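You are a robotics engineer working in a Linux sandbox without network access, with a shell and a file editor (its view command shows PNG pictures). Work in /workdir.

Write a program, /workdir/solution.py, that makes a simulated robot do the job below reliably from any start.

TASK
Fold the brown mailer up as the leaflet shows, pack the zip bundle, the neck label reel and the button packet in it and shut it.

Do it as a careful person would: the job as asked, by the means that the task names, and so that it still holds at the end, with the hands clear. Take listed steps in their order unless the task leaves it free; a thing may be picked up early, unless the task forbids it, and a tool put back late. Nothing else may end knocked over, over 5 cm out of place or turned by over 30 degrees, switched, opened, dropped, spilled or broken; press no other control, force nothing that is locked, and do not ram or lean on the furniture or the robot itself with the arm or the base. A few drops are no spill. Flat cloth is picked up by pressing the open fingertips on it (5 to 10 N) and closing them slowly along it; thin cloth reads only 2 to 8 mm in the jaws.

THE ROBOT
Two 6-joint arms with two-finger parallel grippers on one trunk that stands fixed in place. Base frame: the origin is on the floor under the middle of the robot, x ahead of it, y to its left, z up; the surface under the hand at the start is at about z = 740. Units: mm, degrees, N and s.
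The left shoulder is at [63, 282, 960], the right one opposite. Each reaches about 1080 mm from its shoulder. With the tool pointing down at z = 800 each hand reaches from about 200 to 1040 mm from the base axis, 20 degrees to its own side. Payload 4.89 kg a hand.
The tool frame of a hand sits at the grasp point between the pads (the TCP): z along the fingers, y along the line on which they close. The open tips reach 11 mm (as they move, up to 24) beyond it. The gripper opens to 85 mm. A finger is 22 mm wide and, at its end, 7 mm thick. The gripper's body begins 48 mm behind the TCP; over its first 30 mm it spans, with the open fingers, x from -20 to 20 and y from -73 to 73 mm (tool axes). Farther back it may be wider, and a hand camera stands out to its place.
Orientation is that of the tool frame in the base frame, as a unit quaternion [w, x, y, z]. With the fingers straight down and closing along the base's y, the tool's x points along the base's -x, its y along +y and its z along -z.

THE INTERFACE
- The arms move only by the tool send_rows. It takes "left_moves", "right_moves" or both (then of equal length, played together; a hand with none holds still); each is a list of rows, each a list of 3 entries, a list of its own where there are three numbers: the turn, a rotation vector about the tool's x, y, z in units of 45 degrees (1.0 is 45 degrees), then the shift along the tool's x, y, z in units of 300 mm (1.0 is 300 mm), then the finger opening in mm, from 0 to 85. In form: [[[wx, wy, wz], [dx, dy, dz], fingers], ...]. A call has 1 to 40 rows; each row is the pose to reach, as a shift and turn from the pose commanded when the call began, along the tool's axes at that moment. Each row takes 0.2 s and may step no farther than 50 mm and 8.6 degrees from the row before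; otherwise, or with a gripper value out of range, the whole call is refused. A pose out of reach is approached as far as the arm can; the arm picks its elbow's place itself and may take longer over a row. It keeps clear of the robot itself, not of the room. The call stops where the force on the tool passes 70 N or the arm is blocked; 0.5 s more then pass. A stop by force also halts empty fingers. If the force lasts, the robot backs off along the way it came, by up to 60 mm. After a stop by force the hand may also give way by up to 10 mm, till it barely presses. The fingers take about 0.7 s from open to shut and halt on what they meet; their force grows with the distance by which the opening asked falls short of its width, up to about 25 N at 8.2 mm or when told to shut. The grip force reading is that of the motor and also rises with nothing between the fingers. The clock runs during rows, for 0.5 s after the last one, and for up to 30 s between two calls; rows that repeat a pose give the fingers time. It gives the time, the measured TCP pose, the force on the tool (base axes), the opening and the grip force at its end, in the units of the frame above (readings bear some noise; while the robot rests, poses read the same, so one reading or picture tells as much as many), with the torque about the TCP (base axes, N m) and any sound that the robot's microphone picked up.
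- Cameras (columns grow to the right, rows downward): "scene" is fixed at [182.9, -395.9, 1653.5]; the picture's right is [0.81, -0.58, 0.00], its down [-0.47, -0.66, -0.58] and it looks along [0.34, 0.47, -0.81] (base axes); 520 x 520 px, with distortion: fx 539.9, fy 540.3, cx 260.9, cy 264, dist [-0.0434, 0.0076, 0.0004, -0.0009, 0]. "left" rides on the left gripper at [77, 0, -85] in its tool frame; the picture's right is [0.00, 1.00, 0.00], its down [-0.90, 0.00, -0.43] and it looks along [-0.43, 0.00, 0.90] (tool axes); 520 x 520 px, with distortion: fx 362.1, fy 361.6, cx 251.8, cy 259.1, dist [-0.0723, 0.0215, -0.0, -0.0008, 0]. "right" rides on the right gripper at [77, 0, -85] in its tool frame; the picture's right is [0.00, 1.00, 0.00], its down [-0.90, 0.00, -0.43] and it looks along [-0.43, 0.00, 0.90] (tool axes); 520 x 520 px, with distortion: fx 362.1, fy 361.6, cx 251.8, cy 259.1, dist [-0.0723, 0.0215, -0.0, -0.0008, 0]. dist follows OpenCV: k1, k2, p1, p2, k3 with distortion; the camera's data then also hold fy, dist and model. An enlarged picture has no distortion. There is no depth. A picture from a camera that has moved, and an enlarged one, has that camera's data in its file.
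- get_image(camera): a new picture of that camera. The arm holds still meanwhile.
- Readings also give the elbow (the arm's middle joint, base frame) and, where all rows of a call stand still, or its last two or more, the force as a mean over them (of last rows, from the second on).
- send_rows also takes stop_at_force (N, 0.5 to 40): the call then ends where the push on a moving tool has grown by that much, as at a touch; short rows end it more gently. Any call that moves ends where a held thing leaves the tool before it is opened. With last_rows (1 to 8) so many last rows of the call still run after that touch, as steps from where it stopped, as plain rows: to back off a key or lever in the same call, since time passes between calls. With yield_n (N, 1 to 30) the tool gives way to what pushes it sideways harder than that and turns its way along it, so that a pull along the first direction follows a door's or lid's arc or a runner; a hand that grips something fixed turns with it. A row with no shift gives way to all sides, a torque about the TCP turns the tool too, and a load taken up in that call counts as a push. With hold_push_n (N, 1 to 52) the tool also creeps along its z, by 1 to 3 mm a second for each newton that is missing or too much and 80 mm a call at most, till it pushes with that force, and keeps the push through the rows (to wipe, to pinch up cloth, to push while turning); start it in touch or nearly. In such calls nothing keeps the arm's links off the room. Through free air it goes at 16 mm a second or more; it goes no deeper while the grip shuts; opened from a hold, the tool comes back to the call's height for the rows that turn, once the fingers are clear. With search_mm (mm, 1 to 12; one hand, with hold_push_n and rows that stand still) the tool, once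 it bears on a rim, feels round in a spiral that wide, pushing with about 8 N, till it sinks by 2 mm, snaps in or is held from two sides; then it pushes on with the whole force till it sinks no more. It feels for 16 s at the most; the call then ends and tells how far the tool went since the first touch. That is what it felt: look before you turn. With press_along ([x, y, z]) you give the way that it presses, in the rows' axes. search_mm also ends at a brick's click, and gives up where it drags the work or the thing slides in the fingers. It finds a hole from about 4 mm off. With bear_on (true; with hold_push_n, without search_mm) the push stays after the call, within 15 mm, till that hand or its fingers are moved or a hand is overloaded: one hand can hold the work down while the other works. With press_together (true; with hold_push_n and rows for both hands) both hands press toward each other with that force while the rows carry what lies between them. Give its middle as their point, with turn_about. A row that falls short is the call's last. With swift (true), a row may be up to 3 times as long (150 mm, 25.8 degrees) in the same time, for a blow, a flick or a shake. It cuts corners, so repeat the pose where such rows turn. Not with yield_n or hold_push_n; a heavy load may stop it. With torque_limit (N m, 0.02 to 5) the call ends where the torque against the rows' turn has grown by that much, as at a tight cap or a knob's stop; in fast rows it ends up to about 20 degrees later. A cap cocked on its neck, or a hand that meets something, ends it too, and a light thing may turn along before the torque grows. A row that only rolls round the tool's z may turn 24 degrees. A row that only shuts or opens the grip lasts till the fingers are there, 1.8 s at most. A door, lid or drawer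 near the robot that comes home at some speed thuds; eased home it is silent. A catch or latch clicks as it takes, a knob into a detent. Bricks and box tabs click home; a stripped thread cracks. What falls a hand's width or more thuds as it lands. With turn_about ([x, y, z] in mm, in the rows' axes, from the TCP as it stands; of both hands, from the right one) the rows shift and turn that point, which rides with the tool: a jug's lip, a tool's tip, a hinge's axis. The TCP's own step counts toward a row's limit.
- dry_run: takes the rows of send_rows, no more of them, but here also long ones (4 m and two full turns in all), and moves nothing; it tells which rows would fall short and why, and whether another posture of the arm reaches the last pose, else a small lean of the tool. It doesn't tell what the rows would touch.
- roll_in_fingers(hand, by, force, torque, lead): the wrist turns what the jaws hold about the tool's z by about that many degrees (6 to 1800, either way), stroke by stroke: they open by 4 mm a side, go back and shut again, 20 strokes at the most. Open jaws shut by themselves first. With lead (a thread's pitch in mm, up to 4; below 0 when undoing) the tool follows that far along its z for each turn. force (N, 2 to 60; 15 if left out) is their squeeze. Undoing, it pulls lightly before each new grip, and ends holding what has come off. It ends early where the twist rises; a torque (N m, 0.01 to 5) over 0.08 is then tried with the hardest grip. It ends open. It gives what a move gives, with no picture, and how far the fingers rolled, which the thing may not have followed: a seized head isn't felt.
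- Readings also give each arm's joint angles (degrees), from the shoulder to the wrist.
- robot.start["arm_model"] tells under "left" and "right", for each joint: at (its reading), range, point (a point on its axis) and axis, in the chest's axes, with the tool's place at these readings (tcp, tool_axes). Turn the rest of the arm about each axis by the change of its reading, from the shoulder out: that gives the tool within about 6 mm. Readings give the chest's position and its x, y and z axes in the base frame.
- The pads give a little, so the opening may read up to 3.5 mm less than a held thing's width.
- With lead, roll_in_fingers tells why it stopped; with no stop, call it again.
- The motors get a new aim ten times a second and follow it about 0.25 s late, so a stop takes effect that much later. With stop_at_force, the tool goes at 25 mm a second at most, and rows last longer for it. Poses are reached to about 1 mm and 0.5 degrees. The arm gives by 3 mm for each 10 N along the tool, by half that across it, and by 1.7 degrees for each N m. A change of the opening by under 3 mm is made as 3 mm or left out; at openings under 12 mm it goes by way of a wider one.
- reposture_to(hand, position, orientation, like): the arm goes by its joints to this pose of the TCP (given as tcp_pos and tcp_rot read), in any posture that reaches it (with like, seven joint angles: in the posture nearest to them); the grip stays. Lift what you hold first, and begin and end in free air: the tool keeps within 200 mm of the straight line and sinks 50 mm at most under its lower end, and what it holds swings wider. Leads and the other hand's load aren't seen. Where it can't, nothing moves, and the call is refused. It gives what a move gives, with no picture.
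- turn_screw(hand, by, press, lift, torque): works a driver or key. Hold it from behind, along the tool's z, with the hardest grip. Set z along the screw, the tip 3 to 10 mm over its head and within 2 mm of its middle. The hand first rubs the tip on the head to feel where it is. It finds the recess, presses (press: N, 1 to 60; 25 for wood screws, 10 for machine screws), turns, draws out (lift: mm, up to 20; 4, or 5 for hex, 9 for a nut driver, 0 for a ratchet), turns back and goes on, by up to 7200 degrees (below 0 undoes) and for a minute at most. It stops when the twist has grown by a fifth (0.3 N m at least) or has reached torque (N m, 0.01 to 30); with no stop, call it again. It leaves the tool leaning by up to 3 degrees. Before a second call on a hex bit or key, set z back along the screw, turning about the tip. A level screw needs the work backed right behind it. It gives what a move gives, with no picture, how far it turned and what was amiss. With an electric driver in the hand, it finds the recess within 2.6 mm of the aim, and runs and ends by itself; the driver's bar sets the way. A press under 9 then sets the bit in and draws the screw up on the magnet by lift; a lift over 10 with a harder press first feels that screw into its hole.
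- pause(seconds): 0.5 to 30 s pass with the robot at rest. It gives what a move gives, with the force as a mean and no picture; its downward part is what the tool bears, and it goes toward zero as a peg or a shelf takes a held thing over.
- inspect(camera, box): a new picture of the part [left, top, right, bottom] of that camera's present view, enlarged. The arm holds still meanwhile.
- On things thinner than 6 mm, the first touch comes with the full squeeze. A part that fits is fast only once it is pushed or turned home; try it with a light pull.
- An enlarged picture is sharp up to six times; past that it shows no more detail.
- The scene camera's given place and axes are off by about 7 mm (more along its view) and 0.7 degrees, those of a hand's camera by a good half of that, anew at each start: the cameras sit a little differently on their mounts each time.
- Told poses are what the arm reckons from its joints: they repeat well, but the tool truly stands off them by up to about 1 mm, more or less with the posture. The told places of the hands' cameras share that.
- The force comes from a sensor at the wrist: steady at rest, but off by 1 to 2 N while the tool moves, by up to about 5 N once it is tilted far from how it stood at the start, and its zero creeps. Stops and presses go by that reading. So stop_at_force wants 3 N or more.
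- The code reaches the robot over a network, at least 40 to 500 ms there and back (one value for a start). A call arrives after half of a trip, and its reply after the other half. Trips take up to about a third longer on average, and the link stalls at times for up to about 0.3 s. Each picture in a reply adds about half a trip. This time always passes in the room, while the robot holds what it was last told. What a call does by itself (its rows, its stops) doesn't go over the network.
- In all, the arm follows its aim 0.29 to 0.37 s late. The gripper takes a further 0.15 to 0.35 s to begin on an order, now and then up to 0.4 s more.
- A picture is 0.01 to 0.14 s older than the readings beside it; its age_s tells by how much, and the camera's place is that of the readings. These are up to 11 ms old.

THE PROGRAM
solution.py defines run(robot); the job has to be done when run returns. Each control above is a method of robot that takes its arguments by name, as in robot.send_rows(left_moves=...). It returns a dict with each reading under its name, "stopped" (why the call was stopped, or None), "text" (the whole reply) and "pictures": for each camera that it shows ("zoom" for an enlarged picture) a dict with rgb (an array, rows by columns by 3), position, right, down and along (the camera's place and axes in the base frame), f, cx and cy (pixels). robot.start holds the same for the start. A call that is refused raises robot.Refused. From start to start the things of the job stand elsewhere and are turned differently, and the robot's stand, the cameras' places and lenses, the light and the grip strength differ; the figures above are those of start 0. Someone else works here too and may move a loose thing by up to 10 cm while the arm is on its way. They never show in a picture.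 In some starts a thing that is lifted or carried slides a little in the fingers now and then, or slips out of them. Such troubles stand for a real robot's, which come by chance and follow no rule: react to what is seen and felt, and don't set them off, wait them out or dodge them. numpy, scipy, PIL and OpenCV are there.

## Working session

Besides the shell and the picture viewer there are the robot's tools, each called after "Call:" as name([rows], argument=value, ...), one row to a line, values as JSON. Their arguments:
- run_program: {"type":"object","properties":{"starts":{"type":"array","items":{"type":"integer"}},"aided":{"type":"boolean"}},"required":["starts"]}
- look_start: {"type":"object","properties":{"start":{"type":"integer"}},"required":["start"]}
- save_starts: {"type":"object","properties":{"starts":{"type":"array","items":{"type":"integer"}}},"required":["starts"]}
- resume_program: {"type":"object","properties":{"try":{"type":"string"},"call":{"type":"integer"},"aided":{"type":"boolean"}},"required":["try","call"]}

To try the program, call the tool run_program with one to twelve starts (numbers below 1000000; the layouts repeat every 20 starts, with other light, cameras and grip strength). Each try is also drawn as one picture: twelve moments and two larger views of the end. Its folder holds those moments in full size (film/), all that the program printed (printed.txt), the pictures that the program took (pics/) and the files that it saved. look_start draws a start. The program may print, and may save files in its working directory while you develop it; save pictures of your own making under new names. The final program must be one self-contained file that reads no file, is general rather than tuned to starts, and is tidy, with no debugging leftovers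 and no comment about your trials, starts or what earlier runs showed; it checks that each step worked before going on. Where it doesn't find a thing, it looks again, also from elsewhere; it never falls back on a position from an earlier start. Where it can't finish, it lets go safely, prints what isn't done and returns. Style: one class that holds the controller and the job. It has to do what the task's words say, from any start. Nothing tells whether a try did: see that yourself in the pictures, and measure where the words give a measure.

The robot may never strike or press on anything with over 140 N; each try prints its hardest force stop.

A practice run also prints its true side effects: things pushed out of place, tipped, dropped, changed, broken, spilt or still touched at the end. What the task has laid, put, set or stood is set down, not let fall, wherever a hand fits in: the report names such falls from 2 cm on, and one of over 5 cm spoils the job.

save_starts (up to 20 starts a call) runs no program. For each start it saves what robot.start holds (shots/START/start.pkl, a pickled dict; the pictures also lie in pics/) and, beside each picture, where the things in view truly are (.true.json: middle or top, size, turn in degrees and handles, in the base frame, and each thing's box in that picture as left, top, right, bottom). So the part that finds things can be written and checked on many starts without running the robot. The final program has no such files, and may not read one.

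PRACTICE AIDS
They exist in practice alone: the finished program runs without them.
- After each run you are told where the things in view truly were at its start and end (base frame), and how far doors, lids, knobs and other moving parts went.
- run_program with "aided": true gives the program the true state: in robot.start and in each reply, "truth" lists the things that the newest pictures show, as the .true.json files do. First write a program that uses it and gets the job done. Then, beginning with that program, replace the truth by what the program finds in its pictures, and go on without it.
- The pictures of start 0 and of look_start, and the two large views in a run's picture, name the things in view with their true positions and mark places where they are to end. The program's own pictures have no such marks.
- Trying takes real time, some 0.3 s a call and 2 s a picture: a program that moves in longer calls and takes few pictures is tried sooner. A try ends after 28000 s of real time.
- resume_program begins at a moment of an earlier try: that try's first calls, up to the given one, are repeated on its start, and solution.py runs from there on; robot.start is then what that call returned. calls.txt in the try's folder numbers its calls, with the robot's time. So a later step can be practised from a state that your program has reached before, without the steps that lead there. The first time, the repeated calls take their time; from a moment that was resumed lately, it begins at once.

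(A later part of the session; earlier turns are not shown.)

```bash
cd /workdir/src; cat p3.py
```

```text
    # ------------------------------------------------------------------ handling the goods

    def grasp_pose(self, name, at, camera_way):
        """The hand leans toward its camera, so as to clear the lid later; the zips are held near one end."""
        length, width = GOODS[name]
        zips = name == 'zip bundle'
        span, point = (width, (*at, 0) + 42 * camera_way) if zips else (length, np.array([*at, 0.0]))
        upward = Z * cos(17) + camera_way * sin(17)
        upward = unit(upward - V * max(0, (point[1] - 440) / 266 + upward[1]))
        axes = pointing(-upward, camera_way)
        height = 3 + 11 * abs(axes[2, 0]) + span / 2 * abs(axes[2, 1])
        return point + (TABLE + height) * Z - finger_reach(span) * axes[:, 2], axes, span

    def pick(self, name):
        """Takes the item off the table with the hand on its side, after a close look at it."""
        if name not in self.goods:
            self.search_for(name)
        for _ in range(5):
            item = self.goods[name]
            side = 1 if item.at[1] > self.box['y'] else -1
            yaw = {'zip bundle': item.yaw, 'button packet': item.yaw + 90, 'neck label reel': side * 35}[name]
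            way = turn(Z, yaw) @ U
            way *= np.sign(way @ (-0.8, -0.6 * side, 0))
            hover = np.array([min(item.at[0], 780), min(item.at[1], 440), TABLE + 170]), pointing(-Z, way), 85
            beside_lid = abs(item.at[1] - self.box['y']) < 260 and self.box.get('back', 0) > 30
            if beside_lid:
                hover = self.shifted(hover, z=130)
            self.move(side, [(np.r_[hover[0][:2], max(self.aim[side][0][2] - 60, hover[0][2])], *hover[1:]), hover], 230)
            if name not in self.note_goods([self.picture(side)]):
                self.search_for(name)
            elif np.linalg.norm(self.goods[name].at - item.at) < 12 and (
                    name == 'neck label reel' or abs(wrapped(self.goods[name].yaw - item.yaw, 180)) < 8):
                break
        else:
            raise Setback(f'the {name} does not stay in one place')
        if name != 'neck label reel':
            way = turn(Z, wrapped(self.goods[name].yaw - item.yaw, 180)) @ way
        position, axes, span = self.grasp_pose(name, self.goods[name].at, way)
        self.move(side, [(position + 28 * Z, axes, span + 20)], 180)
        if self.touch(side, (position, axes, span + 20), 6, 25) > 4:
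            raise Setback(f'the fingers came down on something beside the {name}')
        self.grip(side, span - 6)
        self.carried = SimpleNamespace(name=name, side=side, span=span, way=way, grasp=self.aim[side],
                                       at=self.goods[name].at)
        self.move(side, [self.shifted(self.aim[side], z=28)], 80)
        self.check_hold()

    def check_hold(self):
        held = self.carried
        if not held.span - 4.8 < self.opening(held.side) < held.span + 6:
            self.carried = None
            raise Setback(f'the {held.name} is not in the fingers')

    def carrying(self, at, way):
        """The pose that holds the carried item as it lay, with its middle at a place and the camera toward way."""
        held = self.carried
        rotation = turn(Z, np.degrees(np.arctan2(np.cross(held.way, way)[2], held.way @ way)))
        position, axes, opening = held.grasp
        return (*at, 0) + rotation @ (position - (*held.at, 0)), rotation @ axes, opening

    def put_aside(self):
        """Sets the carried item down on a free place outside the room that the folding needs."""
        held = self.carried
        others = [item.at for name, item in self.goods.items() if name != held.name]
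        nearest = max(self.edge + 80, 500)
        places = [np.array([nearest + ahead, held.side * aside]) for aside in (390, 490) for ahead in (0, 100, 200)]
        free = [at for at in places if all(np.linalg.norm(at - other) > 95 for other in others)]
        at = min(free, key=lambda place: np.linalg.norm(place - held.at) + 3 * abs(place[1]))
        pose = self.carrying(at, -U)
        height = max(self.aim[held.side][0][2] - pose[0][2], 28)
        self.move(held.side, [self.shifted(pose, z=height), self.shifted(pose, z=12)], 150)
        self.check_hold()
        self.touch(held.side, self.shifted(pose, z=-1), 5, 20)
        self.carried = None
        self.grip(held.side, held.span + 16)
        self.move(held.side, [self.shifted(self.aim[held.side], z=130)], 200)
        self.goods[held.name] = SimpleNamespace(at=at, yaw=90 if held.name == 'button packet' else 0)

    def in_the_way(self, name):
        """Whether the item lies where the mailer is to be folded, or where the blank passes on its way there."""
        item, (length, width) = self.goods[name], GOODS[name]
        way = np.array([cos(item.yaw), sin(item.yaw)])
        points = [item.at + way * share * (length - width) / 2 for share in (-1, 0, 1)]
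        if min(abs(y) for _, y in points) < 315 + width / 2:
            return True
        start = np.array([self.box[key] for key in ('x', 'y', 'heading')])
        for pose in np.linspace(start, (self.edge + 95, 0, 0), 8):
            for x, y in points:
                u, v, _ = turn(Z, -pose[2]) @ (x - pose[0], y - pose[1], 0)
                if any(cv2.pointPolygonTest(np.float32(panel[3]), (u, v), True) > -width / 2 - 8
                       for panel in PANELS.values()):
                    return True
        return False

    def make_room(self):
        for name in GOODS:
            if name not in self.goods:
                self.search_for(name)
        for name in sorted(GOODS, key=lambda name: -abs(self.goods[name].at[1])):
            if self.in_the_way(name):
                self.pick(name)
                self.put_aside()
        self.note_goods(self.look(reach=120))
        return not any(self.in_the_way(name) for name in GOODS)

    def is_packed(self, name):
        u, v = self.in_mailer_frame(self.goods[name].at)
        return abs(u) < 45 and abs(v) < 72

    def pack(self, name):
        """Carries the item low to the mailer, lifts it over the wall and sets it in as deep as the hand fits."""
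        if self.is_packed(name):
            return True
        self.pick(name)
        held, side = self.carried, self.carried.side
        zips = name == 'zip bundle'

        def inside():
            u, v, z = SLOTS[name]
            if zips:
                return self.tip((u, v + side * 40, z), -Z, side * V, held.grasp[2], finger_reach(held.span) * Z)
            return self.tip((u, v, z), leaning(-20, -16 * np.sign(v)), -U, held.grasp[2], finger_reach(held.span) * Z)

        goal, position = inside(), self.aim[side][0]
        aside = np.array([goal[0][0], self.box['y'] + side * 230, position[2]])
        level = self.carrying(held.at, turn(Z, self.box['heading']) @ (side * V if zips else -U))[1]
        self.move(side, [(aside, level, goal[2])], 150)
        self.check_hold()
        self.look([-side], reach=120)
        self.move(-side, [self.shifted(self.aim[-side], v=-side * 110)], 230)
        goal = inside()
        above = self.shifted(goal, z=122 - SLOTS[name][2] if zips else 70)
        self.move(side, [(np.r_[aside[:2], above[0][2]], *above[1:]), above], 150)
        self.check_hold()
        self.move(side, [self.shifted(goal, z=45)], 80)
        if self.touch(side, goal, 5, 25) > 10:
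            self.move(side, [above], 80)
            raise Setback(f'the {name} met something on its way in')
        self.carried = None
        self.grip(side, held.span + 6)
        self.move(side, [above], 100)
        self.move(side, [self.shifted(above, u=-30, v=side * 100, z=50)], 200)
        if name not in self.note_goods(self.look()):
            self.search_for(name)
        return self.is_packed(name)

    # ------------------------------------------------------------------ raising the front and back walls

    def bring_to_edge(self):
        """Slides the blank under a fingertip on each side flap till its front wall overhangs the table's edge."""
        def on_flap(side, share, z):
            x, y, heading = now + share * miss
            spot = (x, y, TABLE + z + finger_reach(0)) + turn(Z, heading) @ V * side * 150
            return spot, pointing(-Z, side * V), 0

        for _ in range(5):
            now = np.array([self.box[key] for key in ('x', 'y', 'heading')])
            miss = (max(self.edge + 95, 394), 0, 0) - now
            overhang = self.edge + 125 - self.box['x'] - 40 * sin(self.box['heading'])
            if 14 < overhang < min(42, self.edge - 262) and (np.abs(miss[1:]) < (25, 6)).all():
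                return True
            self.move_both({side: [on_flap(side, 0, 150), on_flap(side, 0, 24)] for side in HAND}, 200)
            for side in HAND:
                if not 0 < self.touch(side, on_flap(side, 0, -8), 5, 20) < 18:
                    raise Setback('a fingertip did not meet the flat blank')
            self.move_both({side: [on_flap(side, 0, -4)] for side in HAND})
            self.move_both({side: [on_flap(side, share, -4) for share in np.linspace(0.15, 1.05, 7)] for side in HAND}, 60)
            self.move_both({side: [on_flap(side, 1.05, z) for z in (20, 150)] for side in HAND})
            self.box.update(zip(('x', 'y', 'heading'), now + miss))
            self.look(reach=80)
        return False

    def raise_front(self):
        """One hand holds the floor; the other lifts the front wall from below and creases it well past upright."""
        def push(angle, lean=28):
            along = leaning(-lean, 0)
            inward = np.sign(pointing(along, -V)[0, 1])
            if angle >= 74:
                point, _ = outer_face('front', {'front': angle}, -113, -40)
                return self.tip(point, along, -V, 0, (0, 4.8 * inward, 23.8))
            point, _ = outer_face('front', {'front': angle}, -125, -40)
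            return self.tip(point, along, -V, 0, (0, 11 * inward, 7.8))

        start = max(self.box.get('front', 0) - 10, 0)
        if not start and not self.bring_to_edge():
            return False
        ready = self.shifted(push(start, 12), u=-10)
        hold = self.tip((21, 0, 3), leaning(17, 17), V)
        self.move(-1, [self.shifted(ready, u=-25, v=-60, z=170)], 230)
        self.press_down(1, hold, 45, [self.shifted(hold, z=110)])
        self.unsure = ['front']
        self.move(-1, [self.shifted(ready, u=-20, z=90), self.shifted(ready, z=30), ready], 200)
        angles = (0, 5, 10, 15, 20, 30, 40, 50, 60, 70, 80, 90, 100, 110, 120, 131, 142)
        self.move(-1, [push(start)] + [push(angle) for angle in angles if angle > start], 55)
        self.wait(25 if start else 18)
        back = push(70)
        self.move(-1, [push(angle) for angle in (130, 119, 108, 97, 86, 75)] + [self.shifted(back, u=-15)], 100)
        self.move(-1, [self.shifted(back, u=-15, v=-150, z=120)], 230)
        self.stop_pressing(1, 100)
        self.box['front'] = 82
        self.look()
        return self.box['front'] > 76

    def front_hold(self, angle, opening, frame, roll=0, about=0, lift=0, depth=30):
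        """The left hand on the front wall standing at that angle, with the mailer rolled about the line v = about."""
        upward, rolled, axis = Z * sin(angle) - U * cos(angle), turn(U, -roll), V * about
        point = np.array([-54, 30, HALF_CARD + lift]) + upward * (71 - depth)
        if opening:
            upward = turn(V, -6 if depth > 0 else -10) @ upward
        return self.tip(rolled @ (point - axis) + axis, rolled @ -(upward * cos(15) + V * sin(15)), rolled @ V,
                        opening, 23.8 * Z, frame)

    def pinch(self, side, approach):
        self.move(side, approach, 200)
        if not 1.5 < self.grip(side, 0) < 9:
            raise Setback('the holding hand missed the wall')

    def pinch_front(self):
        angle = self.box['front']
        above, astride = (self.front_hold(angle, 36, self.box, depth=depth) for depth in (-12, 30))
        self.pinch(1, [self.shifted(above, -45, 70, 110), self.shifted(above, -45, 0, 20), above, astride,
                       self.front_hold(angle, 0, self.box)[:2] + (22,)])

    def release_front(self, frame, angle):
        self.grip(1, 22)
        above, astride = (self.front_hold(angle, 36, frame, depth=depth) for depth in (-12, 30))
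        self.move(1, [astride, above, self.shifted(above, u=-45, z=25)])

    def work_place(self, heading=0.0):
        return {'x': float(np.clip(520, self.edge + 105, self.edge + 145)), 'y': 0.0, 'heading': heading}

    def lift_back(self):
        """Tilts the blank by its front wall to get a finger under the far end, and gives the back its first bend."""
        along = turn(Z, 10) @ leaning(0, -66)
        axes, front = pointing(along, V), self.box['front']

        def under(angle, sag=1):
            point, normal = outer_face('tuck flap', {'back': angle, 'lid': 9 * sag, 'tuck flap': 3 * sag}, 264, -78)
            point = point + normal * (11 * abs(axes[:, 0] @ normal) + 12 * abs(axes[:, 1] @ normal)) + along * 28
            return self.tip(np.maximum(point, (-np.inf, -np.inf, 14)), along, V)

        self.unsure = ['back', 'rocked']
        self.pinch_front()
        frame = {**self.work_place(), 'x': self.edge + 95}
        self.box.update(frame)
        start = under(0, 0)
        self.move(1, [self.front_hold(front, 0, frame, lift=2)], 60, 20)
        self.move_both({1: [self.front_hold(front, 0, frame, roll=13, about=200)],
                        -1: [self.shifted(start, v=-45, z=120)]}, 230)
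        self.move(-1, [self.shifted(start, v=-45), start])
        self.move(1, [self.front_hold(front, 0, frame)], 60, 15)
        self.grip(1, 36)
        hold = self.tip((0, -10, 3), leaning(-8, 25), -U)
        self.press_down(1, hold, 45, [self.front_hold(front, 36, frame, depth=-30), self.shifted(hold, z=97)])
        self.move(-1, [under(angle) for angle in (6, 12, 20, 30, 40, 50, 60, 70, 80)], 100)
        self.move(-1, [under(angle, 0) for angle in (65, 50, 33, 24)] + [self.shifted(under(24, 0), v=-90)])
        self.stop_pressing(1, 100)
        self.box.update(back=0, rocked=30)
        self.look()
        return self.box['back'] + self.box['rocked'] > 20

    def raise_back(self):
        """With the left flap held down, a finger behind the lid creases the back wall well past upright."""
        def push(angle, bend=8):
            point, _ = outer_face('lid', {'back': angle, 'lid': bend}, 254 if angle <= 80 else 214, -60)
            point += (11, 0, -34 if angle <= 80 else 0)
            return self.tip(np.maximum(point, (-np.inf, -np.inf, 6)), leaning(0, -45), -U)

        self.box['back'] += self.box.pop('rocked', 0)
        self.unsure = ['back', 'rocked']
        start = min(self.box['back'] - 13, 60)
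        hold = self.tip((9, 159, 3), leaning(0, 33), V, 70)
        self.press_down(1, hold, 45, [self.shifted(hold, v=40, z=170), self.shifted(hold, z=107)])
        first = push(start, 0)
        self.move(-1, [self.shifted(first, v=-130, z=150), self.shifted(first, v=-130), first], 200)
< truncated lines 276-314 >
...at(55, 0, -2), at(42, wide, 3)[:2] + (0,)], 80)
        self.grip(side, wide)
        self.move(side, [at(60, wide, 3), at(80, wide, 1.5), at(102, wide)], 50)
        self.move(side, [at(angle) for angle in (116, 131, last)], 40)
        self.wait(3)
        position, _, opening = self.aim[side]
        jammed = np.linalg.norm(self.measured(side)[0] - position) > 5 or abs(self.opening(side) - opening) > 7
        free = at(70, wide)
        self.move(side, [at(125), at(98, wide), free, self.shifted(free, v=side * 55, z=15)], 100)
        if jammed:
            raise Setback('the fingers jammed on an ear or a wing')

    def fold_ear(self, side, wall):
        name, end = f'{HAND[side]} {wall} ear', 1 if wall == 'back' else -1

        def at(angle, opening=None, farther=0, standing=max(self.box[wall], 88)):
            yaw = np.interp(angle, (40, 148), (0, 16)) if wall == 'back' else 0
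            radius = np.interp(angle, (102, 148), (39, 42)) + farther
            return self.squeeze(side, name, {wall: standing, name: angle}, 82 * end, radius, yaw, opening)

        if self.box.get(name, 0) < 70:
            first = at(0, 0, -2, self.box[wall] - 3)
            self.move(side, [self.shifted(first, 14 * end, side * 35, 10), self.shifted(first, u=14 * end)], 200)
            self.turn_in(side, at, 148)
            self.box[name] = 85

    def on_inner_wall(self, side, angle, roll, lean, radius, opening=None):
        """The inner finger on the inner wall; with no opening given, the outer one lies behind the outer wall."""
        angles = {HAND[side] + ' outer': angle, HAND[side] + ' top': roll / 2}
        point, normal = outer_face(HAND[side] + ' inner', angles, -12, side * (171.2 + radius))
        along = leaning(0, side * lean)
        if opening is None:
            opening = 30
            for _ in range(4):
                position, axes, _ = self.against(point, normal, along, -U, opening, -side)
                other = position + axes @ (0, side * opening / 2, finger_reach(opening))
                opening += (95.2 - side * self.in_mailer_frame(other)[1]) / cos(lean)
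        return self.against(point, normal, along, -U, opening, -side)

    def raise_flap(self, side, hold):
        """While the other hand tilts the mailer, a finger gets under the side flap, stands it up and bends it in."""
        def under_end(angle, roll):
            angles = {HAND[side] + ' outer': angle, HAND[side] + ' top': roll / 2}
            point, _ = outer_face(HAND[side] + ' inner', angles, -12, side * 240)
            position, axes, opening = self.tip(point, leaning(0, side * 40), -U, 0, (0, -side * 12, 1.8))
            return np.maximum(position, (-np.inf, -np.inf, TABLE + 23)), axes, opening

        start = self.shifted(under_end(0, 0), v=-side * 12)
        self.move(side, [self.shifted(self.aim[side], v=side * 10, z=35)])
        self.move_both({-side: [hold(tilted=True)], side: [self.shifted(start, v=side * 42, z=60)]}, 200)
        self.move(side, [self.shifted(start, v=side * 42), start])
        self.move(-side, [hold()], 60, 15)
        self.move(side, [under_end(angle, 12) for angle in (12, 20, 30, 40)]
                  + [self.on_inner_wall(side, angle, 14, lean, 40, opening)
                     for angle, lean, opening in ((50, 40, 0), (65, 38, 15), (80, 30, 35), (90, 25, 50))], 90)
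        self.move(side, [self.on_inner_wall(side, 90, roll, 25, 40, 52) for roll in (30, 50, 70)]
                  + [self.on_inner_wall(side, 90, 90, 22, 36)], 60)

    def catch_flap(self, side):
        """Takes a side flap that has sprung back half way between the open fingers and stands it up again."""
        name, path = HAND[side] + ' outer', []
        for angle, lean, opening in ((30, 58, 82), (50, 52, 76), (65, 42, 68), (78, 32, 58), (90, 22, 48)):
            point, normal = outer_face(name, {name: angle}, -12, side * 151)
            path.append(self.against(point, normal, leaning(0, side * lean), -U, opening, side))
        self.move(side, [self.shifted(path[0], v=side * 50, z=130), self.shifted(path[0], v=side * 40, z=25)], 200)
        self.move(side, path, 50)

    def astride(self, side, opening, z):
        """The fingers either side of the side wall, with the outer one on it."""
        return self.tip((-12, side * (95.2 - max(opening, 10) / 2), z), -Z, -U, opening)

    def latch_wall(self, side):
        """Pinches the inner wall toward the outer one and presses the wall's top, so that its tabs take the slots."""
        self.clicked = False
        self.move(side, [self.astride(side, 44, 22)], 40)
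        for opening in (44, 34, 25, 17, 11, 0):
            self.move(side, [self.astride(side, opening, 8)] * 2, 40)
        closed = self.opening(side) < 14
        self.grip(side, 26)
        self.move(side, [self.astride(side, 10, z)[:2] + (26,) for z in (8, 92)], 100)
        self.grip(side, 0)
        self.move(side, [self.astride(side, 0, 82)], 60)
        for force in (15, 20):
            self.touch(side, self.shifted(self.astride(side, 0, 60), v=-side), force)
        self.move(side, [self.shifted(self.aim[side], z=45)], 100)
        self.move(side, [self.shifted(self.aim[side], -25, side * 60, 30)])
        self.box.update({f'{HAND[side]} {part}': 90 for part in ('outer', 'top', 'front ear', 'back ear')},
                        front=90, back=90)
        return closed

    def close_side(self, side):
        """The other hand holds a wall upright while this one turns both ears in and rolls the side wall over them."""
        frame, outer = self.work_place(), HAND[side] + ' outer'
        standing = self.box.get(outer, 0)
        if side > 0:
            angle = self.box['back']
            outside = self.back_hold(angle, 40, self.box, out=85)
            self.pinch(-1, [self.shifted(outside, z=110), outside, self.back_hold(angle, 40, self.box)])

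            def hold(tilted=False):
                if tilted:
                    return self.back_hold(80, 0, frame, roll=7, about=150, lift=8)
                return self.back_hold(87, 0, frame, lift=-2)

            self.move(-1, [self.back_hold(angle, 0, frame, lift=3), hold()], 60, 20)
            self.box.update(frame, back=87)
        else:
            self.pinch_front()

            def hold(tilted=False):
                if tilted:
                    return self.front_hold(90, 0, frame, roll=9, about=150)
                return self.front_hold(90, 0, frame, lift=-2)

            self.move(1, [self.front_hold(self.box['front'], 0, frame, lift=1), hold()], 60, 20)
            self.box.update(frame, front=90)
        self.look([side])
        self.unsure = [outer, HAND[side] + ' top']
        if standing < 28:
            self.move(side, [self.tip((60, side * 185, 150), leaning(0, side * 50), Z)], 230)
            for wall in ('back', 'front'):
                self.fold_ear(side, wall)
            self.raise_flap(side, hold)
        elif standing < 80:
            self.catch_flap(side)
        if standing < 80:
            for step in ((105, 16, 36), (120, 10, 38), (135, 5, 41), (150, 0, 48)):
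                self.move(side, [self.on_inner_wall(side, 90, *step)], 40)
        else:
            self.move(side, [self.shifted(self.astride(side, 44, 130), v=side * 50), self.astride(side, 44, 90)], 200)
        closed = self.latch_wall(side)
        if side > 0:
            self.grip(-1, 38)
            self.move(-1, [self.back_hold(88, 38, frame, out=95)])
        else:
            self.release_front(frame, 90)
        self.look()
        return closed and self.box[outer] >= 80 and (self.clicked or standing >= 80)

    # ------------------------------------------------------------------ shutting the lid

    def bend_flap(self):
        """Swings the mailer round a little, so that the right hand can take the tuck flap by its end and crease it."""
        def on_flap(angle, opening, out=0):
            rotation, offset = panel_frames({**self.box, 'tuck flap': angle})['tuck flap']
            along = V * cos(5) - rotation[:, 0] * sin(5)
            return self.tip(rotation @ (271.6, -56, 0) + offset - along * out, along, rotation[:, 0], opening, 23.8 * Z)

        self.pinch_front()
        frame = self.work_place(27)
        self.move(1, [self.front_hold(90, 0, frame)], 60, 20)
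        self.box.update(frame)
        self.look([-1])
        start, self.unsure = self.box['tuck flap'], ['tuck flap']
        self.pinch(-1, [self.shifted(on_flap(start, 40, 80), z=50), on_flap(start, 40, 60), on_flap(start, 40)])
        self.move(-1, [on_flap(angle, 0) for angle in (15, 30, 45, 60, 75, 90, 105, 114) if angle > start])
        self.wait(3)
        self.move(-1, [on_flap(angle, 0) for angle in (100, 85, 68)])
        self.grip(-1, 30)
        self.move(-1, [on_flap(68, 30, 110)])
        self.move(-1, [self.tip((70, -190, 210), leaning(0, -60), Z, 30)])
        frame = self.work_place()
        self.move(1, [self.front_hold(90, 0, frame)], 60, 20)
        self.box.update(frame)
        self.box['tuck flap'] = 65
        self.release_front(frame, 90)
        self.look()
        return self.box['tuck flap'] > 52

    def hold_side_wall(self):
        """The right hand presses the mailer down by the top of its side wall, clear of the lid's way."""
        hold = self.tip((0, -85.5, 77), leaning(0, -24), -V, 70, (-11, 0, finger_reach(70)))
        self.press_down(-1, hold, 25, [self.shifted(hold, -30, -110, 130), self.shifted(hold, 0, -45, 36)])

    def fold_wing(self, side):
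        name = HAND[side] + ' wing'

        def at(angle, opening=None, farther=0):
            lid = np.interp(angle, (0, 20, 40, 105), (0, 8, 8, 2)) if opening == 0 else 2
            return self.squeeze(side, name, {'back': 88, 'lid': lid, name: angle}, 187, 48 + farther, 0, opening)

        frame = self.work_place()
        if side > 0:
            self.hold_side_wall()
        else:
            self.pinch_front()
            self.move(1, [self.front_hold(90, 0, frame, lift=-2)], 60, 20)
            self.box.update(frame)
        first, self.unsure = self.shifted(at(0, 0), u=16), [name]
        self.move(side, [self.shifted(first, v=side * 45, z=70), self.shifted(first, v=side * 45, z=10), first], 200)
        self.turn_in(side, at, 158)
        if side > 0:
            self.stop_pressing(-1, 30, 60)
        else:
            self.release_front(frame, 90)
        self.box[name] = 90
        self.look()
        return self.box[name] > 80

    def shut(self):
        """Cages lid and tuck flap between the left fingers, leads the flap in behind the front wall, presses home."""
        def caged(lid, flap, radius, lean, slack=0):
            angles, along = {'back': 89, 'lid': lid, 'tuck flap': flap}, leaning(lean, 0)
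            finger = np.sign(-pointing(along, V)[0, 1])
            point, normal = outer_face('tuck flap', angles, 229.6 + radius, 10)
            on_lid, lid_normal = outer_face('lid', angles, 180, 0)
            on_lid, lid_normal, opening = self.in_base_frame(on_lid), turn(Z, self.box['heading']) @ lid_normal, 45
            for _ in range(4):
                position, axes, _ = self.against(point, normal, along, V, opening, finger)
                other = position + axes @ (0, -finger * opening / 2, finger_reach(opening))
                gap = (on_lid - other) @ lid_normal / (-finger * axes[:, 1] @ lid_normal)
                opening = min(85, opening + gap + slack)
            return self.against(point, normal, along, V, opening, finger)

        def on_lid(lid, radius, opening, lean=0):
            along = leaning(lean, 0)
            point, normal = outer_face('lid', {'back': 89, 'lid': lid}, 125 + radius, 10)
            return self.against(point, normal, along, V, opening, np.sign(pointing(along, V)[0, 1]))

        self.hold_side_wall()
        start, self.unsure = max(self.box['lid'], 0), ['lid', 'tuck flap']
        if start < 60:
            lean = 10 - 0.8 * start
            first = caged(start, 55, 40, lean, 12)
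            self.move(1, [self.shifted(first, v=60, z=70), self.shifted(first, z=35), first], 200)
            self.move(1, [caged(start + lid, flap, 40, lean, slack)
                          for lid, flap, slack in ((3, 70, 12), (5, 85, 12), (6, 100, 10), (7, 112, 8))], 40)
            for step in ((12, 114, 40, 8), (20, 114, 40, 5), (30, 114, 38, 0), (38, 115, 36, -5), (46, 116, 35, -10),
                         (52, 116, 35, -10), (58, 116, 34, -10), (63, 113, 30, -10), (67, 110, 26, -10)):
                if step[0] > start + 7:
                    self.move(1, [caged(*step)], 50)
            self.move(1, [on_lid(67, 62, 70, -8), on_lid(72, 66, 75, -5)], 40)
        else:
            self.move(1, [self.shifted(on_lid(78, 70, 80), z=height) for height in (110, 40)], 200)
        self.move(1, [on_lid(78, 70, 80), on_lid(84, 80, 80), on_lid(87, 88, 80)], 40)
        self.touch(1, on_lid(98, 88, 80), 15, 10)
        self.wait(3)
        self.move(1, [self.shifted(self.aim[1], z=70)], 50)
        self.stop_pressing(-1, 50, 40)
        self.box.update({'lid': 90, 'tuck flap': 90})
        self.look(low=True)
        return self.box['lid'] > 83 and self.box['tuck flap'] > 80

    # ------------------------------------------------------------------ the job

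    def attempt(self, step, *arguments):
        """Runs a step till its own check says that it has worked, five times at the most."""
        upset = False
        for _ in range(5):
            try:
                if upset:
                    self.let_go()
                    self.note_goods(self.look(reach=120))
                    upset = False
                if step(*arguments):
                    return True
            except (Setback, self.robot.Refused) as trouble:
                print('Setback:', trouble)
                upset = True
        return False

    def do_job(self):
        steps = [('making room', self.make_room),
                 ('raising the front wall', self.raise_front),
                 ('lifting the back wall', self.lift_back),
                 ('raising the back wall', self.raise_back),
                 ('closing the left side', self.close_side, 1),
                 ('closing the right side', self.close_side, -1),
                 *((f'packing the {name}', self.pack, name) for name in SLOTS),
                 ('bending the tuck flap', self.bend_flap),
                 ('folding the right wing', self.fold_wing, -1),
                 ('folding the left wing', self.fold_wing, 1),
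                 ('shutting the lid', self.shut)]
        try:
            self.survey()
            while steps and self.attempt(*steps[0][1:]):
                steps.pop(0)
            if steps:
                self.let_go()
        except (Setback, self.robot.Refused) as trouble:
            print('Giving up:', trouble)
        print('Not done: ' + ', '.join(step[0] for step in steps) if steps else 'The mailer is packed and shut.')
```

```bash
cd /workdir/src; sed -n 272,318p p3.py
```

```text
        hold = self.tip((9, 159, 3), leaning(0, 33), V, 70)
        self.press_down(1, hold, 45, [self.shifted(hold, v=40, z=170), self.shifted(hold, z=107)])
        first = push(start, 0)
        self.move(-1, [self.shifted(first, v=-130, z=150), self.shifted(first, v=-130), first], 200)
        self.move(-1, [push(angle) for angle in (45, 60, 70, 80, 95, 110, 125, 139) if angle > start], 120)
        self.wait(14)
        self.move(-1, [push(angle, 0) for angle in (125, 110, 95, 80, 66)] + [self.shifted(push(66, 0), v=-150, z=30)])
        self.stop_pressing(1, 110, 30)
        self.box['back'] = 78
        self.look()
        return self.box['back'] > 68 and self.box.pop('rocked') < 6

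    # ------------------------------------------------------------------ closing the sides

    def back_hold(self, angle, opening, frame, roll=0, about=0, lift=0, out=0):
        """The right hand, from the side, on the back wall and its ear; arguments as for the front hold."""
        upward, rolled, axis = U * cos(angle) + Z * sin(angle), turn(U, roll), -V * about
        along = V * cos(20) - upward * sin(20)
        point = np.array([54, -76, HALF_CARD + lift]) + upward * 42 - along * out
        return self.tip(rolled @ (point - axis) + axis, rolled @ along, rolled @ upward, opening, 23.8 * Z, frame)

    def squeeze(self, side, name, angles, u, radius, yaw, opening):
        """One finger on an ear or a wing; with no opening given, the other lies behind the panel that it hangs on."""
        parent, (_, hinge), _, _ = PANELS[name]
        along = np.array([sin(yaw) * sin(60), -side * cos(yaw) * sin(60), -cos(60)])
        finger = np.sign(-pointing(along, Z)[0, 1] * u)
        point, normal = outer_face(name, angles, u, hinge + side * radius)
        if opening is None:
            corner = self.in_base_frame(outer_face(parent, angles, u, hinge + side * HALF_CARD)[0])
            opening = 20
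            for _ in range(4):
                position, axes, _ = self.against(point, normal, along, Z, opening, finger)
                opening = opening / 2 + (position - corner) @ axes[:, 1] * finger + 0.5
        return self.against(point, normal, along, Z, opening, finger)

    def turn_in(self, side, at, last):
        """Creases an ear or a wing to the last angle; at(angle, opening, farther from the hinge) gives the poses.

        An open fingertip curls under a push from outside, so the first bend is made with the fingers shut.
        """
        wide = at(100)[2] + 6
        self.move(side, [at(angle, 0, -2) for angle in (0, 20, 40, 60, 80, 105)], 60)
        self.move(side, [at(80, 0, -2), at(55, 0, -2), at(42, wide, 3)[:2] + (0,)], 80)
        self.grip(side, wide)
        self.move(side, [at(60, wide, 3), at(80, wide, 1.5), at(102, wide)], 50)
        self.move(side, [at(angle) for angle in (116, 131, last)], 40)
        self.wait(3)
```

```bash
cd /workdir/src; cat p2.py p2b.py p4.py
```

```text
    # ------------------------------------------------------------------ seeing

    def picture(self, side):
        """A hand camera's picture, freed of distortion and sorted into card, table and neither."""
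        shot = self.robot.get_image(camera=HAND[side])['pictures'][HAND[side]]
        lens = np.array([[shot['f'], 0, shot['cx']], [0, shot.get('fy') or shot['f'], shot['cy']], [0, 0, 1.0]])
        rgb = np.asarray(shot['rgb'], np.float32)
        if shot.get('dist') is not None:
            rgb = cv2.undistort(rgb, lens, np.array(shot['dist'], float))
        rgb = cv2.GaussianBlur(rgb, (0, 0), 0.9) + 4
        light = rgb.mean(2)
        tint = np.log(rgb[..., :2] / rgb[..., 2:])
        if side not in self.table_tint:
            bright = tint[light > 0.6 * np.percentile(light, 80)]
            counts, bins = np.histogram(bright[:, 0], np.arange(-0.6, 1.2, 0.02))
            counts = np.convolve(counts, [1, 2, 3, 2, 1], 'same')
            palest = bins[np.argmax(counts > 0.4 * counts.max())]
            self.table_tint[side] = np.median(bright[np.abs(bright[:, 0] - palest - 0.03) < 0.08], axis=0)
        red, green = np.moveaxis(tint - self.table_tint[side], 2, 0)
        brown = red / 0.36
        neutral = np.abs(brown) < 0.3
        light /= np.percentile(light[neutral], 75) if neutral.any() else 130
        card = (brown > 0.55) & (green > 0.35 * red) & (light > 0.2)
        table = (np.abs(brown) < 0.45) & (light > 0.5)
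        return SimpleNamespace(side=side, lens=lens, position=np.array(shot['position'], float),
                               axes=np.array([shot['right'], shot['down'], shot['along']], float).T,
                               light=light, red=red, green=green, brown=brown,
                               evidence=card.astype(np.float32) - table)

    def camera(self, view, state=None):
        """The view's projection matrix, with the camera's mounting error taken out."""
        state = {**self.mounting, **(state or {})}
        error = np.array([state.get((view.side, i), 0.0) for i in range(6)])
        axes = view.axes @ Rotation.from_rotvec(np.radians(error[3:])).as_matrix()
        return view.lens @ axes.T @ np.c_[np.eye(3), -(view.position + view.axes @ error[:3])]

    @staticmethod
    def project(camera, points):
        image = points @ camera[:, :3].T + camera[:, 3]
        return image[..., :2] / np.maximum(image[..., 2:], 20)

    def ground_map(self, view, corner, pitch, height=TABLE):
        """The homography from a grid on a level plane (columns along x, rows along y) to the view's pixels."""
        return self.camera(view) @ np.array([[pitch, 0, corner[0]], [0, pitch, corner[1]], [0, 0, height], [0, 0, 1]])

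    @staticmethod
    def flattened(image, homography, size, fill=0.0):
        flat = cv2.warpPerspective(image.astype(np.float32), homography, size, borderValue=fill,
                                   flags=cv2.INTER_LINEAR | cv2.WARP_INVERSE_MAP)
        columns, rows = np.meshgrid(np.arange(size[0]), np.arange(size[1]))
        flat[homography[2, 0] * columns + homography[2, 1] * rows + homography[2, 2] < 20] = fill
        return flat

    def silhouette(self, camera, state, shape):
        mask = np.zeros(shape, np.uint8)
        for name, (rotation, offset) in placed_panels(state).items():
            corners = np.array([(u, v, z) for u, v in PANELS[name][3] for z in (-HALF_CARD, HALF_CARD)])
            pixels = np.clip(self.project(camera, corners @ rotation.T + offset), -4000, 4000)
            cv2.fillConvexPoly(mask, cv2.convexHull(np.int32(np.round(pixels * 8))), 1, shift=3)
        return mask

    def agreement(self, views, state):
        """The share of the mailer's outline, as it would look in this state, that the views show as card."""
        inside = np.concatenate([view.evidence[self.silhouette(self.camera(view), state, view.light.shape) > 0]
                                 for view in views])
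        return inside.sum(), (inside > 0).sum() / max((inside != 0).sum(), 1)

    def search_pose(self, views, state, reach, headings):
        """The place and heading, within reach of the state's, at which the silhouette covers most card."""
        pitch, margin = 4.0, int(reach / 4)
        half = 100 + margin
        corner, size = np.array([state['x'], state['y']]) - half * pitch, (2 * half + 1,) * 2
        maps = [self.ground_map(view, corner, pitch) for view in views]
        evidence = [self.flattened(view.evidence, h, size) for view, h in zip(views, maps)]
        best = (-np.inf, state)
        for change in headings:
            trial, score = {**state, 'heading': wrapped(state['heading'] + change)}, 0
            for view, homography, seen in zip(views, maps, evidence):
                to_grid = np.linalg.inv(homography) @ self.camera(view)
                shape = self.silhouette(to_grid * 1000 * np.sign(to_grid[2] @ [state['x'], state['y'], TABLE, 1]),
                                        trial, size)
                template = shape[margin:-margin, margin:-margin].astype(np.float32)
                score = score + cv2.matchTemplate(seen, template, cv2.TM_CCORR)
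            _, peak, _, (column, row) = cv2.minMaxLoc(score)
            if peak > best[0]:
                best = peak, {**trial, 'x': state['x'] + (column - margin) * pitch,
                              'y': state['y'] + (row - margin) * pitch}
        return best[1]

    def outline_matches(self, view, state, width):
        """Points of the model's silhouette, each with its normal and the card's edge found along that normal."""
        camera = self.camera(view, state)
        mask = self.silhouette(camera, state, view.light.shape).astype(np.float32)
        steps = np.arange(-width - 3, width + 3.1, 0.5)
        matches = {}
        for name, (rotation, offset) in placed_panels(state).items():
            corners = np.array([(u, v, 0.0) for u, v in PANELS[name][3]])
            edges = list(zip(corners, np.roll(corners, -1, 0)))
            shares = [(np.arange(n) + 0.5) / n for n in (int(np.linalg.norm(b - a) / 6) for a, b in edges)]
            points = np.vstack([a + share[:, None] * (b - a) for (a, b), share in zip(edges, shares)])
            along = np.vstack([np.tile(unit(b - a), (len(share), 1)) for (a, b), share in zip(edges, shares)])
            points, along = np.vstack([points, points]), np.vstack([along, -along])

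            def seen(local):
                return self.project(camera, local @ rotation.T + offset)

            tangent = seen(points + along) - seen(points)
            normals = tangent[:, ::-1] * (1, -1) / np.maximum(np.linalg.norm(tangent, axis=1), 1e-6)[:, None]
            points[:, 2] = HALF_CARD * np.sign(((seen(points + Z) - seen(points)) * normals).sum(1))
            pixels = seen(points)

            def profile(image, distances):
                at = pixels[:, None] + normals[:, None] * distances[:, None]
                return map_coordinates(image, [at[..., 1], at[..., 0]], order=1, cval=np.nan)

            free = (profile(mask, np.array([1.5, 3, 5, 7])) < 0.5).all(1) & (profile(mask, np.array([-3.0])) > 0.5)[:, 0]
            points, pixels, normals = points[free], pixels[free], normals[free]
            if not len(points):
                continue
            brown, evidence = profile(view.brown, steps), profile(view.evidence, steps)
            crossing = ((brown[:, 6:-7] >= 0.5) & (brown[:, 7:-6] < 0.5)
                        & (evidence[:, :-13] > 0.5) & (evidence[:, 13:] < -0.5))
            nearest = np.where(crossing, np.abs(steps[6:-7]), np.inf).argmin(1) + 6
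            found = np.nonzero(crossing.any(1))[0]
            before, after = brown[found, nearest[found]], brown[found, nearest[found] + 1]
            distance = steps[nearest[found]] + 0.5 * (before - 0.5) / (before - after)
            matches[name] = points[found], normals[found], (pixels[found] * normals[found]).sum(1) + distance
        return matches

    def fit(self, views, state, spread):
        """Fits the parts of the state named in spread (name: how far it may be off) to the card's edges."""
        names, sigma = list(spread), np.array(list(spread.values()), float)
        prior = np.array([state.get(name, 0.0) for name in names])
        values, errors = prior.copy(), np.zeros(0)
        for width in (14, 10, 7, 5, 4, 3, 3):
            matches = [self.outline_matches(view, {**state, **dict(zip(names, values))}, width) for view in views]

            def residuals(trial):
                trial = {**state, **dict(zip(names, trial))}
                frames, parts = placed_panels(trial), [np.zeros(0)]
                for view, found in zip(views, matches):
                    camera = self.camera(view, trial)
                    for name, (points, normals, target) in found.items():
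                        pixels = self.project(camera, points @ frames[name][0].T + frames[name][1])
                        parts.append((pixels * normals).sum(1) - target)
                return np.concatenate(parts)

            errors = residuals(values)
            slopes = np.stack([(residuals(values + 0.05 * step) - errors) / 0.05 for step in np.eye(len(names))], 1)
            change = np.zeros(len(names))
            for _ in range(4):
                weights = 0.25 / (1 + ((errors + slopes @ change) / (0.3 * width)) ** 2)
                change = np.linalg.solve(slopes.T @ (weights[:, None] * slopes) + np.diag(sigma ** -2.0),
                                         (prior - values) / sigma ** 2 - slopes.T @ (weights * errors))
            values += change
            errors = errors + slopes @ change
        return {**state, **dict(zip(names, values))}, int((np.abs(errors) < 1.5).sum())

    def find_table_edge(self, views):
        """The x of the table's front edge: the straight step in brightness that runs along y in every view."""
        corner, pitch, size = (200, -500), 2.0, (200, 540)
        strength = 0
        for view in views:
            homography = self.ground_map(view, corner, pitch)
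            usable = cv2.erode(np.uint8((view.evidence <= 0) & (view.light > 0.1)), np.ones((9, 9)), borderValue=0)
            seen = self.flattened(usable, homography, size) > 0.99
            layers = np.dstack([self.flattened(layer, homography, size) for layer in (np.log(view.light), 2 * view.red)])
            slope = cv2.blur(np.gradient(layers, axis=1), (1, 15))
            step = np.minimum(np.linalg.norm(slope, axis=2), 0.05)
            strength = strength + (step * seen).sum(0) / np.maximum(seen.sum(0), 60)
        sharp = strength - cv2.blur(strength[None], (15, 1))[0]
        return corner[0] + pitch * float(np.argmax(sharp))

    def find_item(self, view, name):
        """The item's middle and the direction of its long side, or None where the view does not show it whole."""
        length, width = GOODS[name]
        if name == 'zip bundle':
            mask = (view.red - view.green > 0.5) & (view.green < 0.25)
        elif name == 'button packet':
            mask = view.red < -0.45
        else:
            mask = (view.light < 0.4) & (np.abs(view.brown) < 0.6)
        pitch, size = 1.5, (560, 560)
        corner = view.position[:2] + 300 * view.axes[:2, 2] - 420
        homography = self.ground_map(view, corner, pitch, TABLE + GOODS_HEIGHT / 2)
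        flat = np.uint8(self.flattened(mask, homography, size) > 0.5)
        unseen = self.flattened(np.pad(np.ones((514, 514)), 3), homography, size) < 0.5
        orange = self.flattened(view.brown > 1.2, homography, size) > 0.5
        flat = cv2.morphologyEx(flat, cv2.MORPH_OPEN, np.ones((2, 2)))
        gap = 33 if name == 'zip bundle' else 5
        count, labels = cv2.connectedComponents(
            cv2.dilate(flat, cv2.getStructuringElement(cv2.MORPH_ELLIPSE, (gap, gap))))
        best = None
        for label in range(1, count):
            blob = (labels == label) & (flat > 0)
            if blob.sum() * pitch ** 2 < 0.2 * length * width or (cv2.dilate(np.uint8(blob), None) > 0)[unseen].any():
                continue
            hull = cv2.convexHull(np.int32(np.argwhere(blob)[:, ::-1]))
            middle, sides, angle = cv2.minAreaRect(hull)
            if sides[0] < sides[1]:
                sides, angle = sides[::-1], angle + 90
            misfit = np.abs(np.array(sides) * pitch - (length + 2, width + 3)).max()
            if name == 'neck label reel' and not orange[cv2.fillConvexPoly(np.zeros_like(flat), hull, 1) > 0].sum() > 20:
                continue
            if misfit < 16 and (best is None or misfit < best.misfit):
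                best = SimpleNamespace(at=corner + pitch * (np.array(middle) - 0.5), yaw=wrapped(angle, 180),
                                       misfit=misfit)
        return best

    def low_view(self):
        """A picture from low on the left, in which a lid that gapes shows above the side wall."""
        self.move(1, [self.tip((15, 190, 290), leaning(0, 25), V, 85), self.tip((15, 170, 170), leaning(0, 40), V, 85)])
        view = self.picture(1)
        self.move(1, [self.tip((15, 190, 290), leaning(0, 25), V, 85), self.view_pose(1)])
        return view

    def with_best_angles(self, views, state):
        """Tries all angles for the panels that were worked on; in doubt they are as expected."""
        for name in self.unsure:
            expected = self.box.get(name, 0)
            state = max(({**state, name: angle} for angle in (expected, *range(0, 116, 5))),
                        key=lambda trial: self.agreement(views, trial)[0] - 4 * abs(trial[name] - expected))
        return state

    def refined(self, views, state):
        spread = {'x': 20, 'y': 20, 'heading': 8}
        for _ in range(2 if self.unsure else 0):
            state = self.with_best_angles(views, self.fit(views, state, spread)[0])
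        spread.update({name: 6 for name in (*PANELS, *self.unsure) if name != 'floor' and 'inner' not in name})
        return self.fit(views, state, spread)

    def look(self, sides=HAND, reach=40, low=False):
        """Measures where the mailer is and how its panels stand; returns the views."""
        for wide in (False, True, False):
            self.stand_back(sides)
            views = [self.picture(side) for side in sides]
            headings = range(-180, 180, 6) if wide else np.linspace(-reach / 5, reach / 5, int(reach / 8) * 2 + 1)
            guesses = [self.box, self.with_best_angles(views, self.box)]
            guesses = [self.search_pose(views, guess, 200 if wide else reach, headings)
                       for guess in guesses[:1 + (guesses[0] != guesses[1])]]
            if low:
                views.append(self.low_view())
            state, support = max((self.refined(views, guess) for guess in guesses),
                                 key=lambda found: self.agreement(views, found[0])[0])
            self.last_look = support, self.agreement(views, state)[1]
            if support > 80 * len(views) and self.agreement(views, state)[1] > 0.9:
                self.box = state
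                if not wide:
                    self.unsure = []
                    return views
        raise Setback('the mailer was not found as it should be')

    def survey(self):
        """Finds the blank, the table's edge and the goods, and learns from the blank how the cameras are mounted."""
        axes = pointing(leaning(10, 0), -U)
        for x, y in ((500, 50), (600, 0), (430, 100)):
            self.move_both({side: [(np.array([x, y + side * 220, TABLE + 390]), axes, 85)] for side in HAND}, 230)
            views = [self.picture(side) for side in HAND]
            self.box = self.search_pose(views, self.box, 240, range(-180, 180, 5))
            self.stand_back(HAND)
            views += [self.picture(side) for side in HAND]
            spread = {'x': 30, 'y': 30, 'heading': 10}
            state, _ = self.fit(views, self.box, spread)
            mounting = {(side, i): 4 if i < 3 else 0.4 for side in HAND for i in range(6)}
            state, support = self.fit(views, state, {**spread, **mounting})
            if support > 400:
                self.mounting = {key: state[key] for key in mounting}
                self.box = {key: state[key] for key in spread}
                self.edge = self.find_table_edge(views)
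                self.note_goods(views[::-1])
                return
        raise Setback('the flat mailer was not found')

    def note_goods(self, views):
        """Remembers where the views show the goods; returns the names of those seen."""
        seen = {}
        for name in GOODS:
            finds = [found for found in (self.find_item(view, name) for view in views) if found]
            if finds:
                seen[name] = min(finds, key=lambda found: found.misfit)
        self.goods.update(seen)
        return set(seen)

    def search_for(self, name):
        """Looks over the table from one place after another till the item is seen."""
        places = [(self.edge + ahead, y) for y in (-480, -300, -120, 120, 380) for ahead in (110, 270)]
        if name in self.goods:
            places.sort(key=lambda place: np.linalg.norm(self.goods[name].at - place))
        for x, y in places:
            side = 1 if y > 0 else -1
            self.stand_back(HAND)
            self.move(side, [(np.array([x, y, TABLE + 380]), pointing(leaning(10, 0), -U), 85)], 230)
            if name in self.note_goods([self.picture(side)]):
                self.stand_back(HAND)
                return
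        raise Setback(f'the {name} was not found')



def run(robot):
    Packer(robot).do_job()
```

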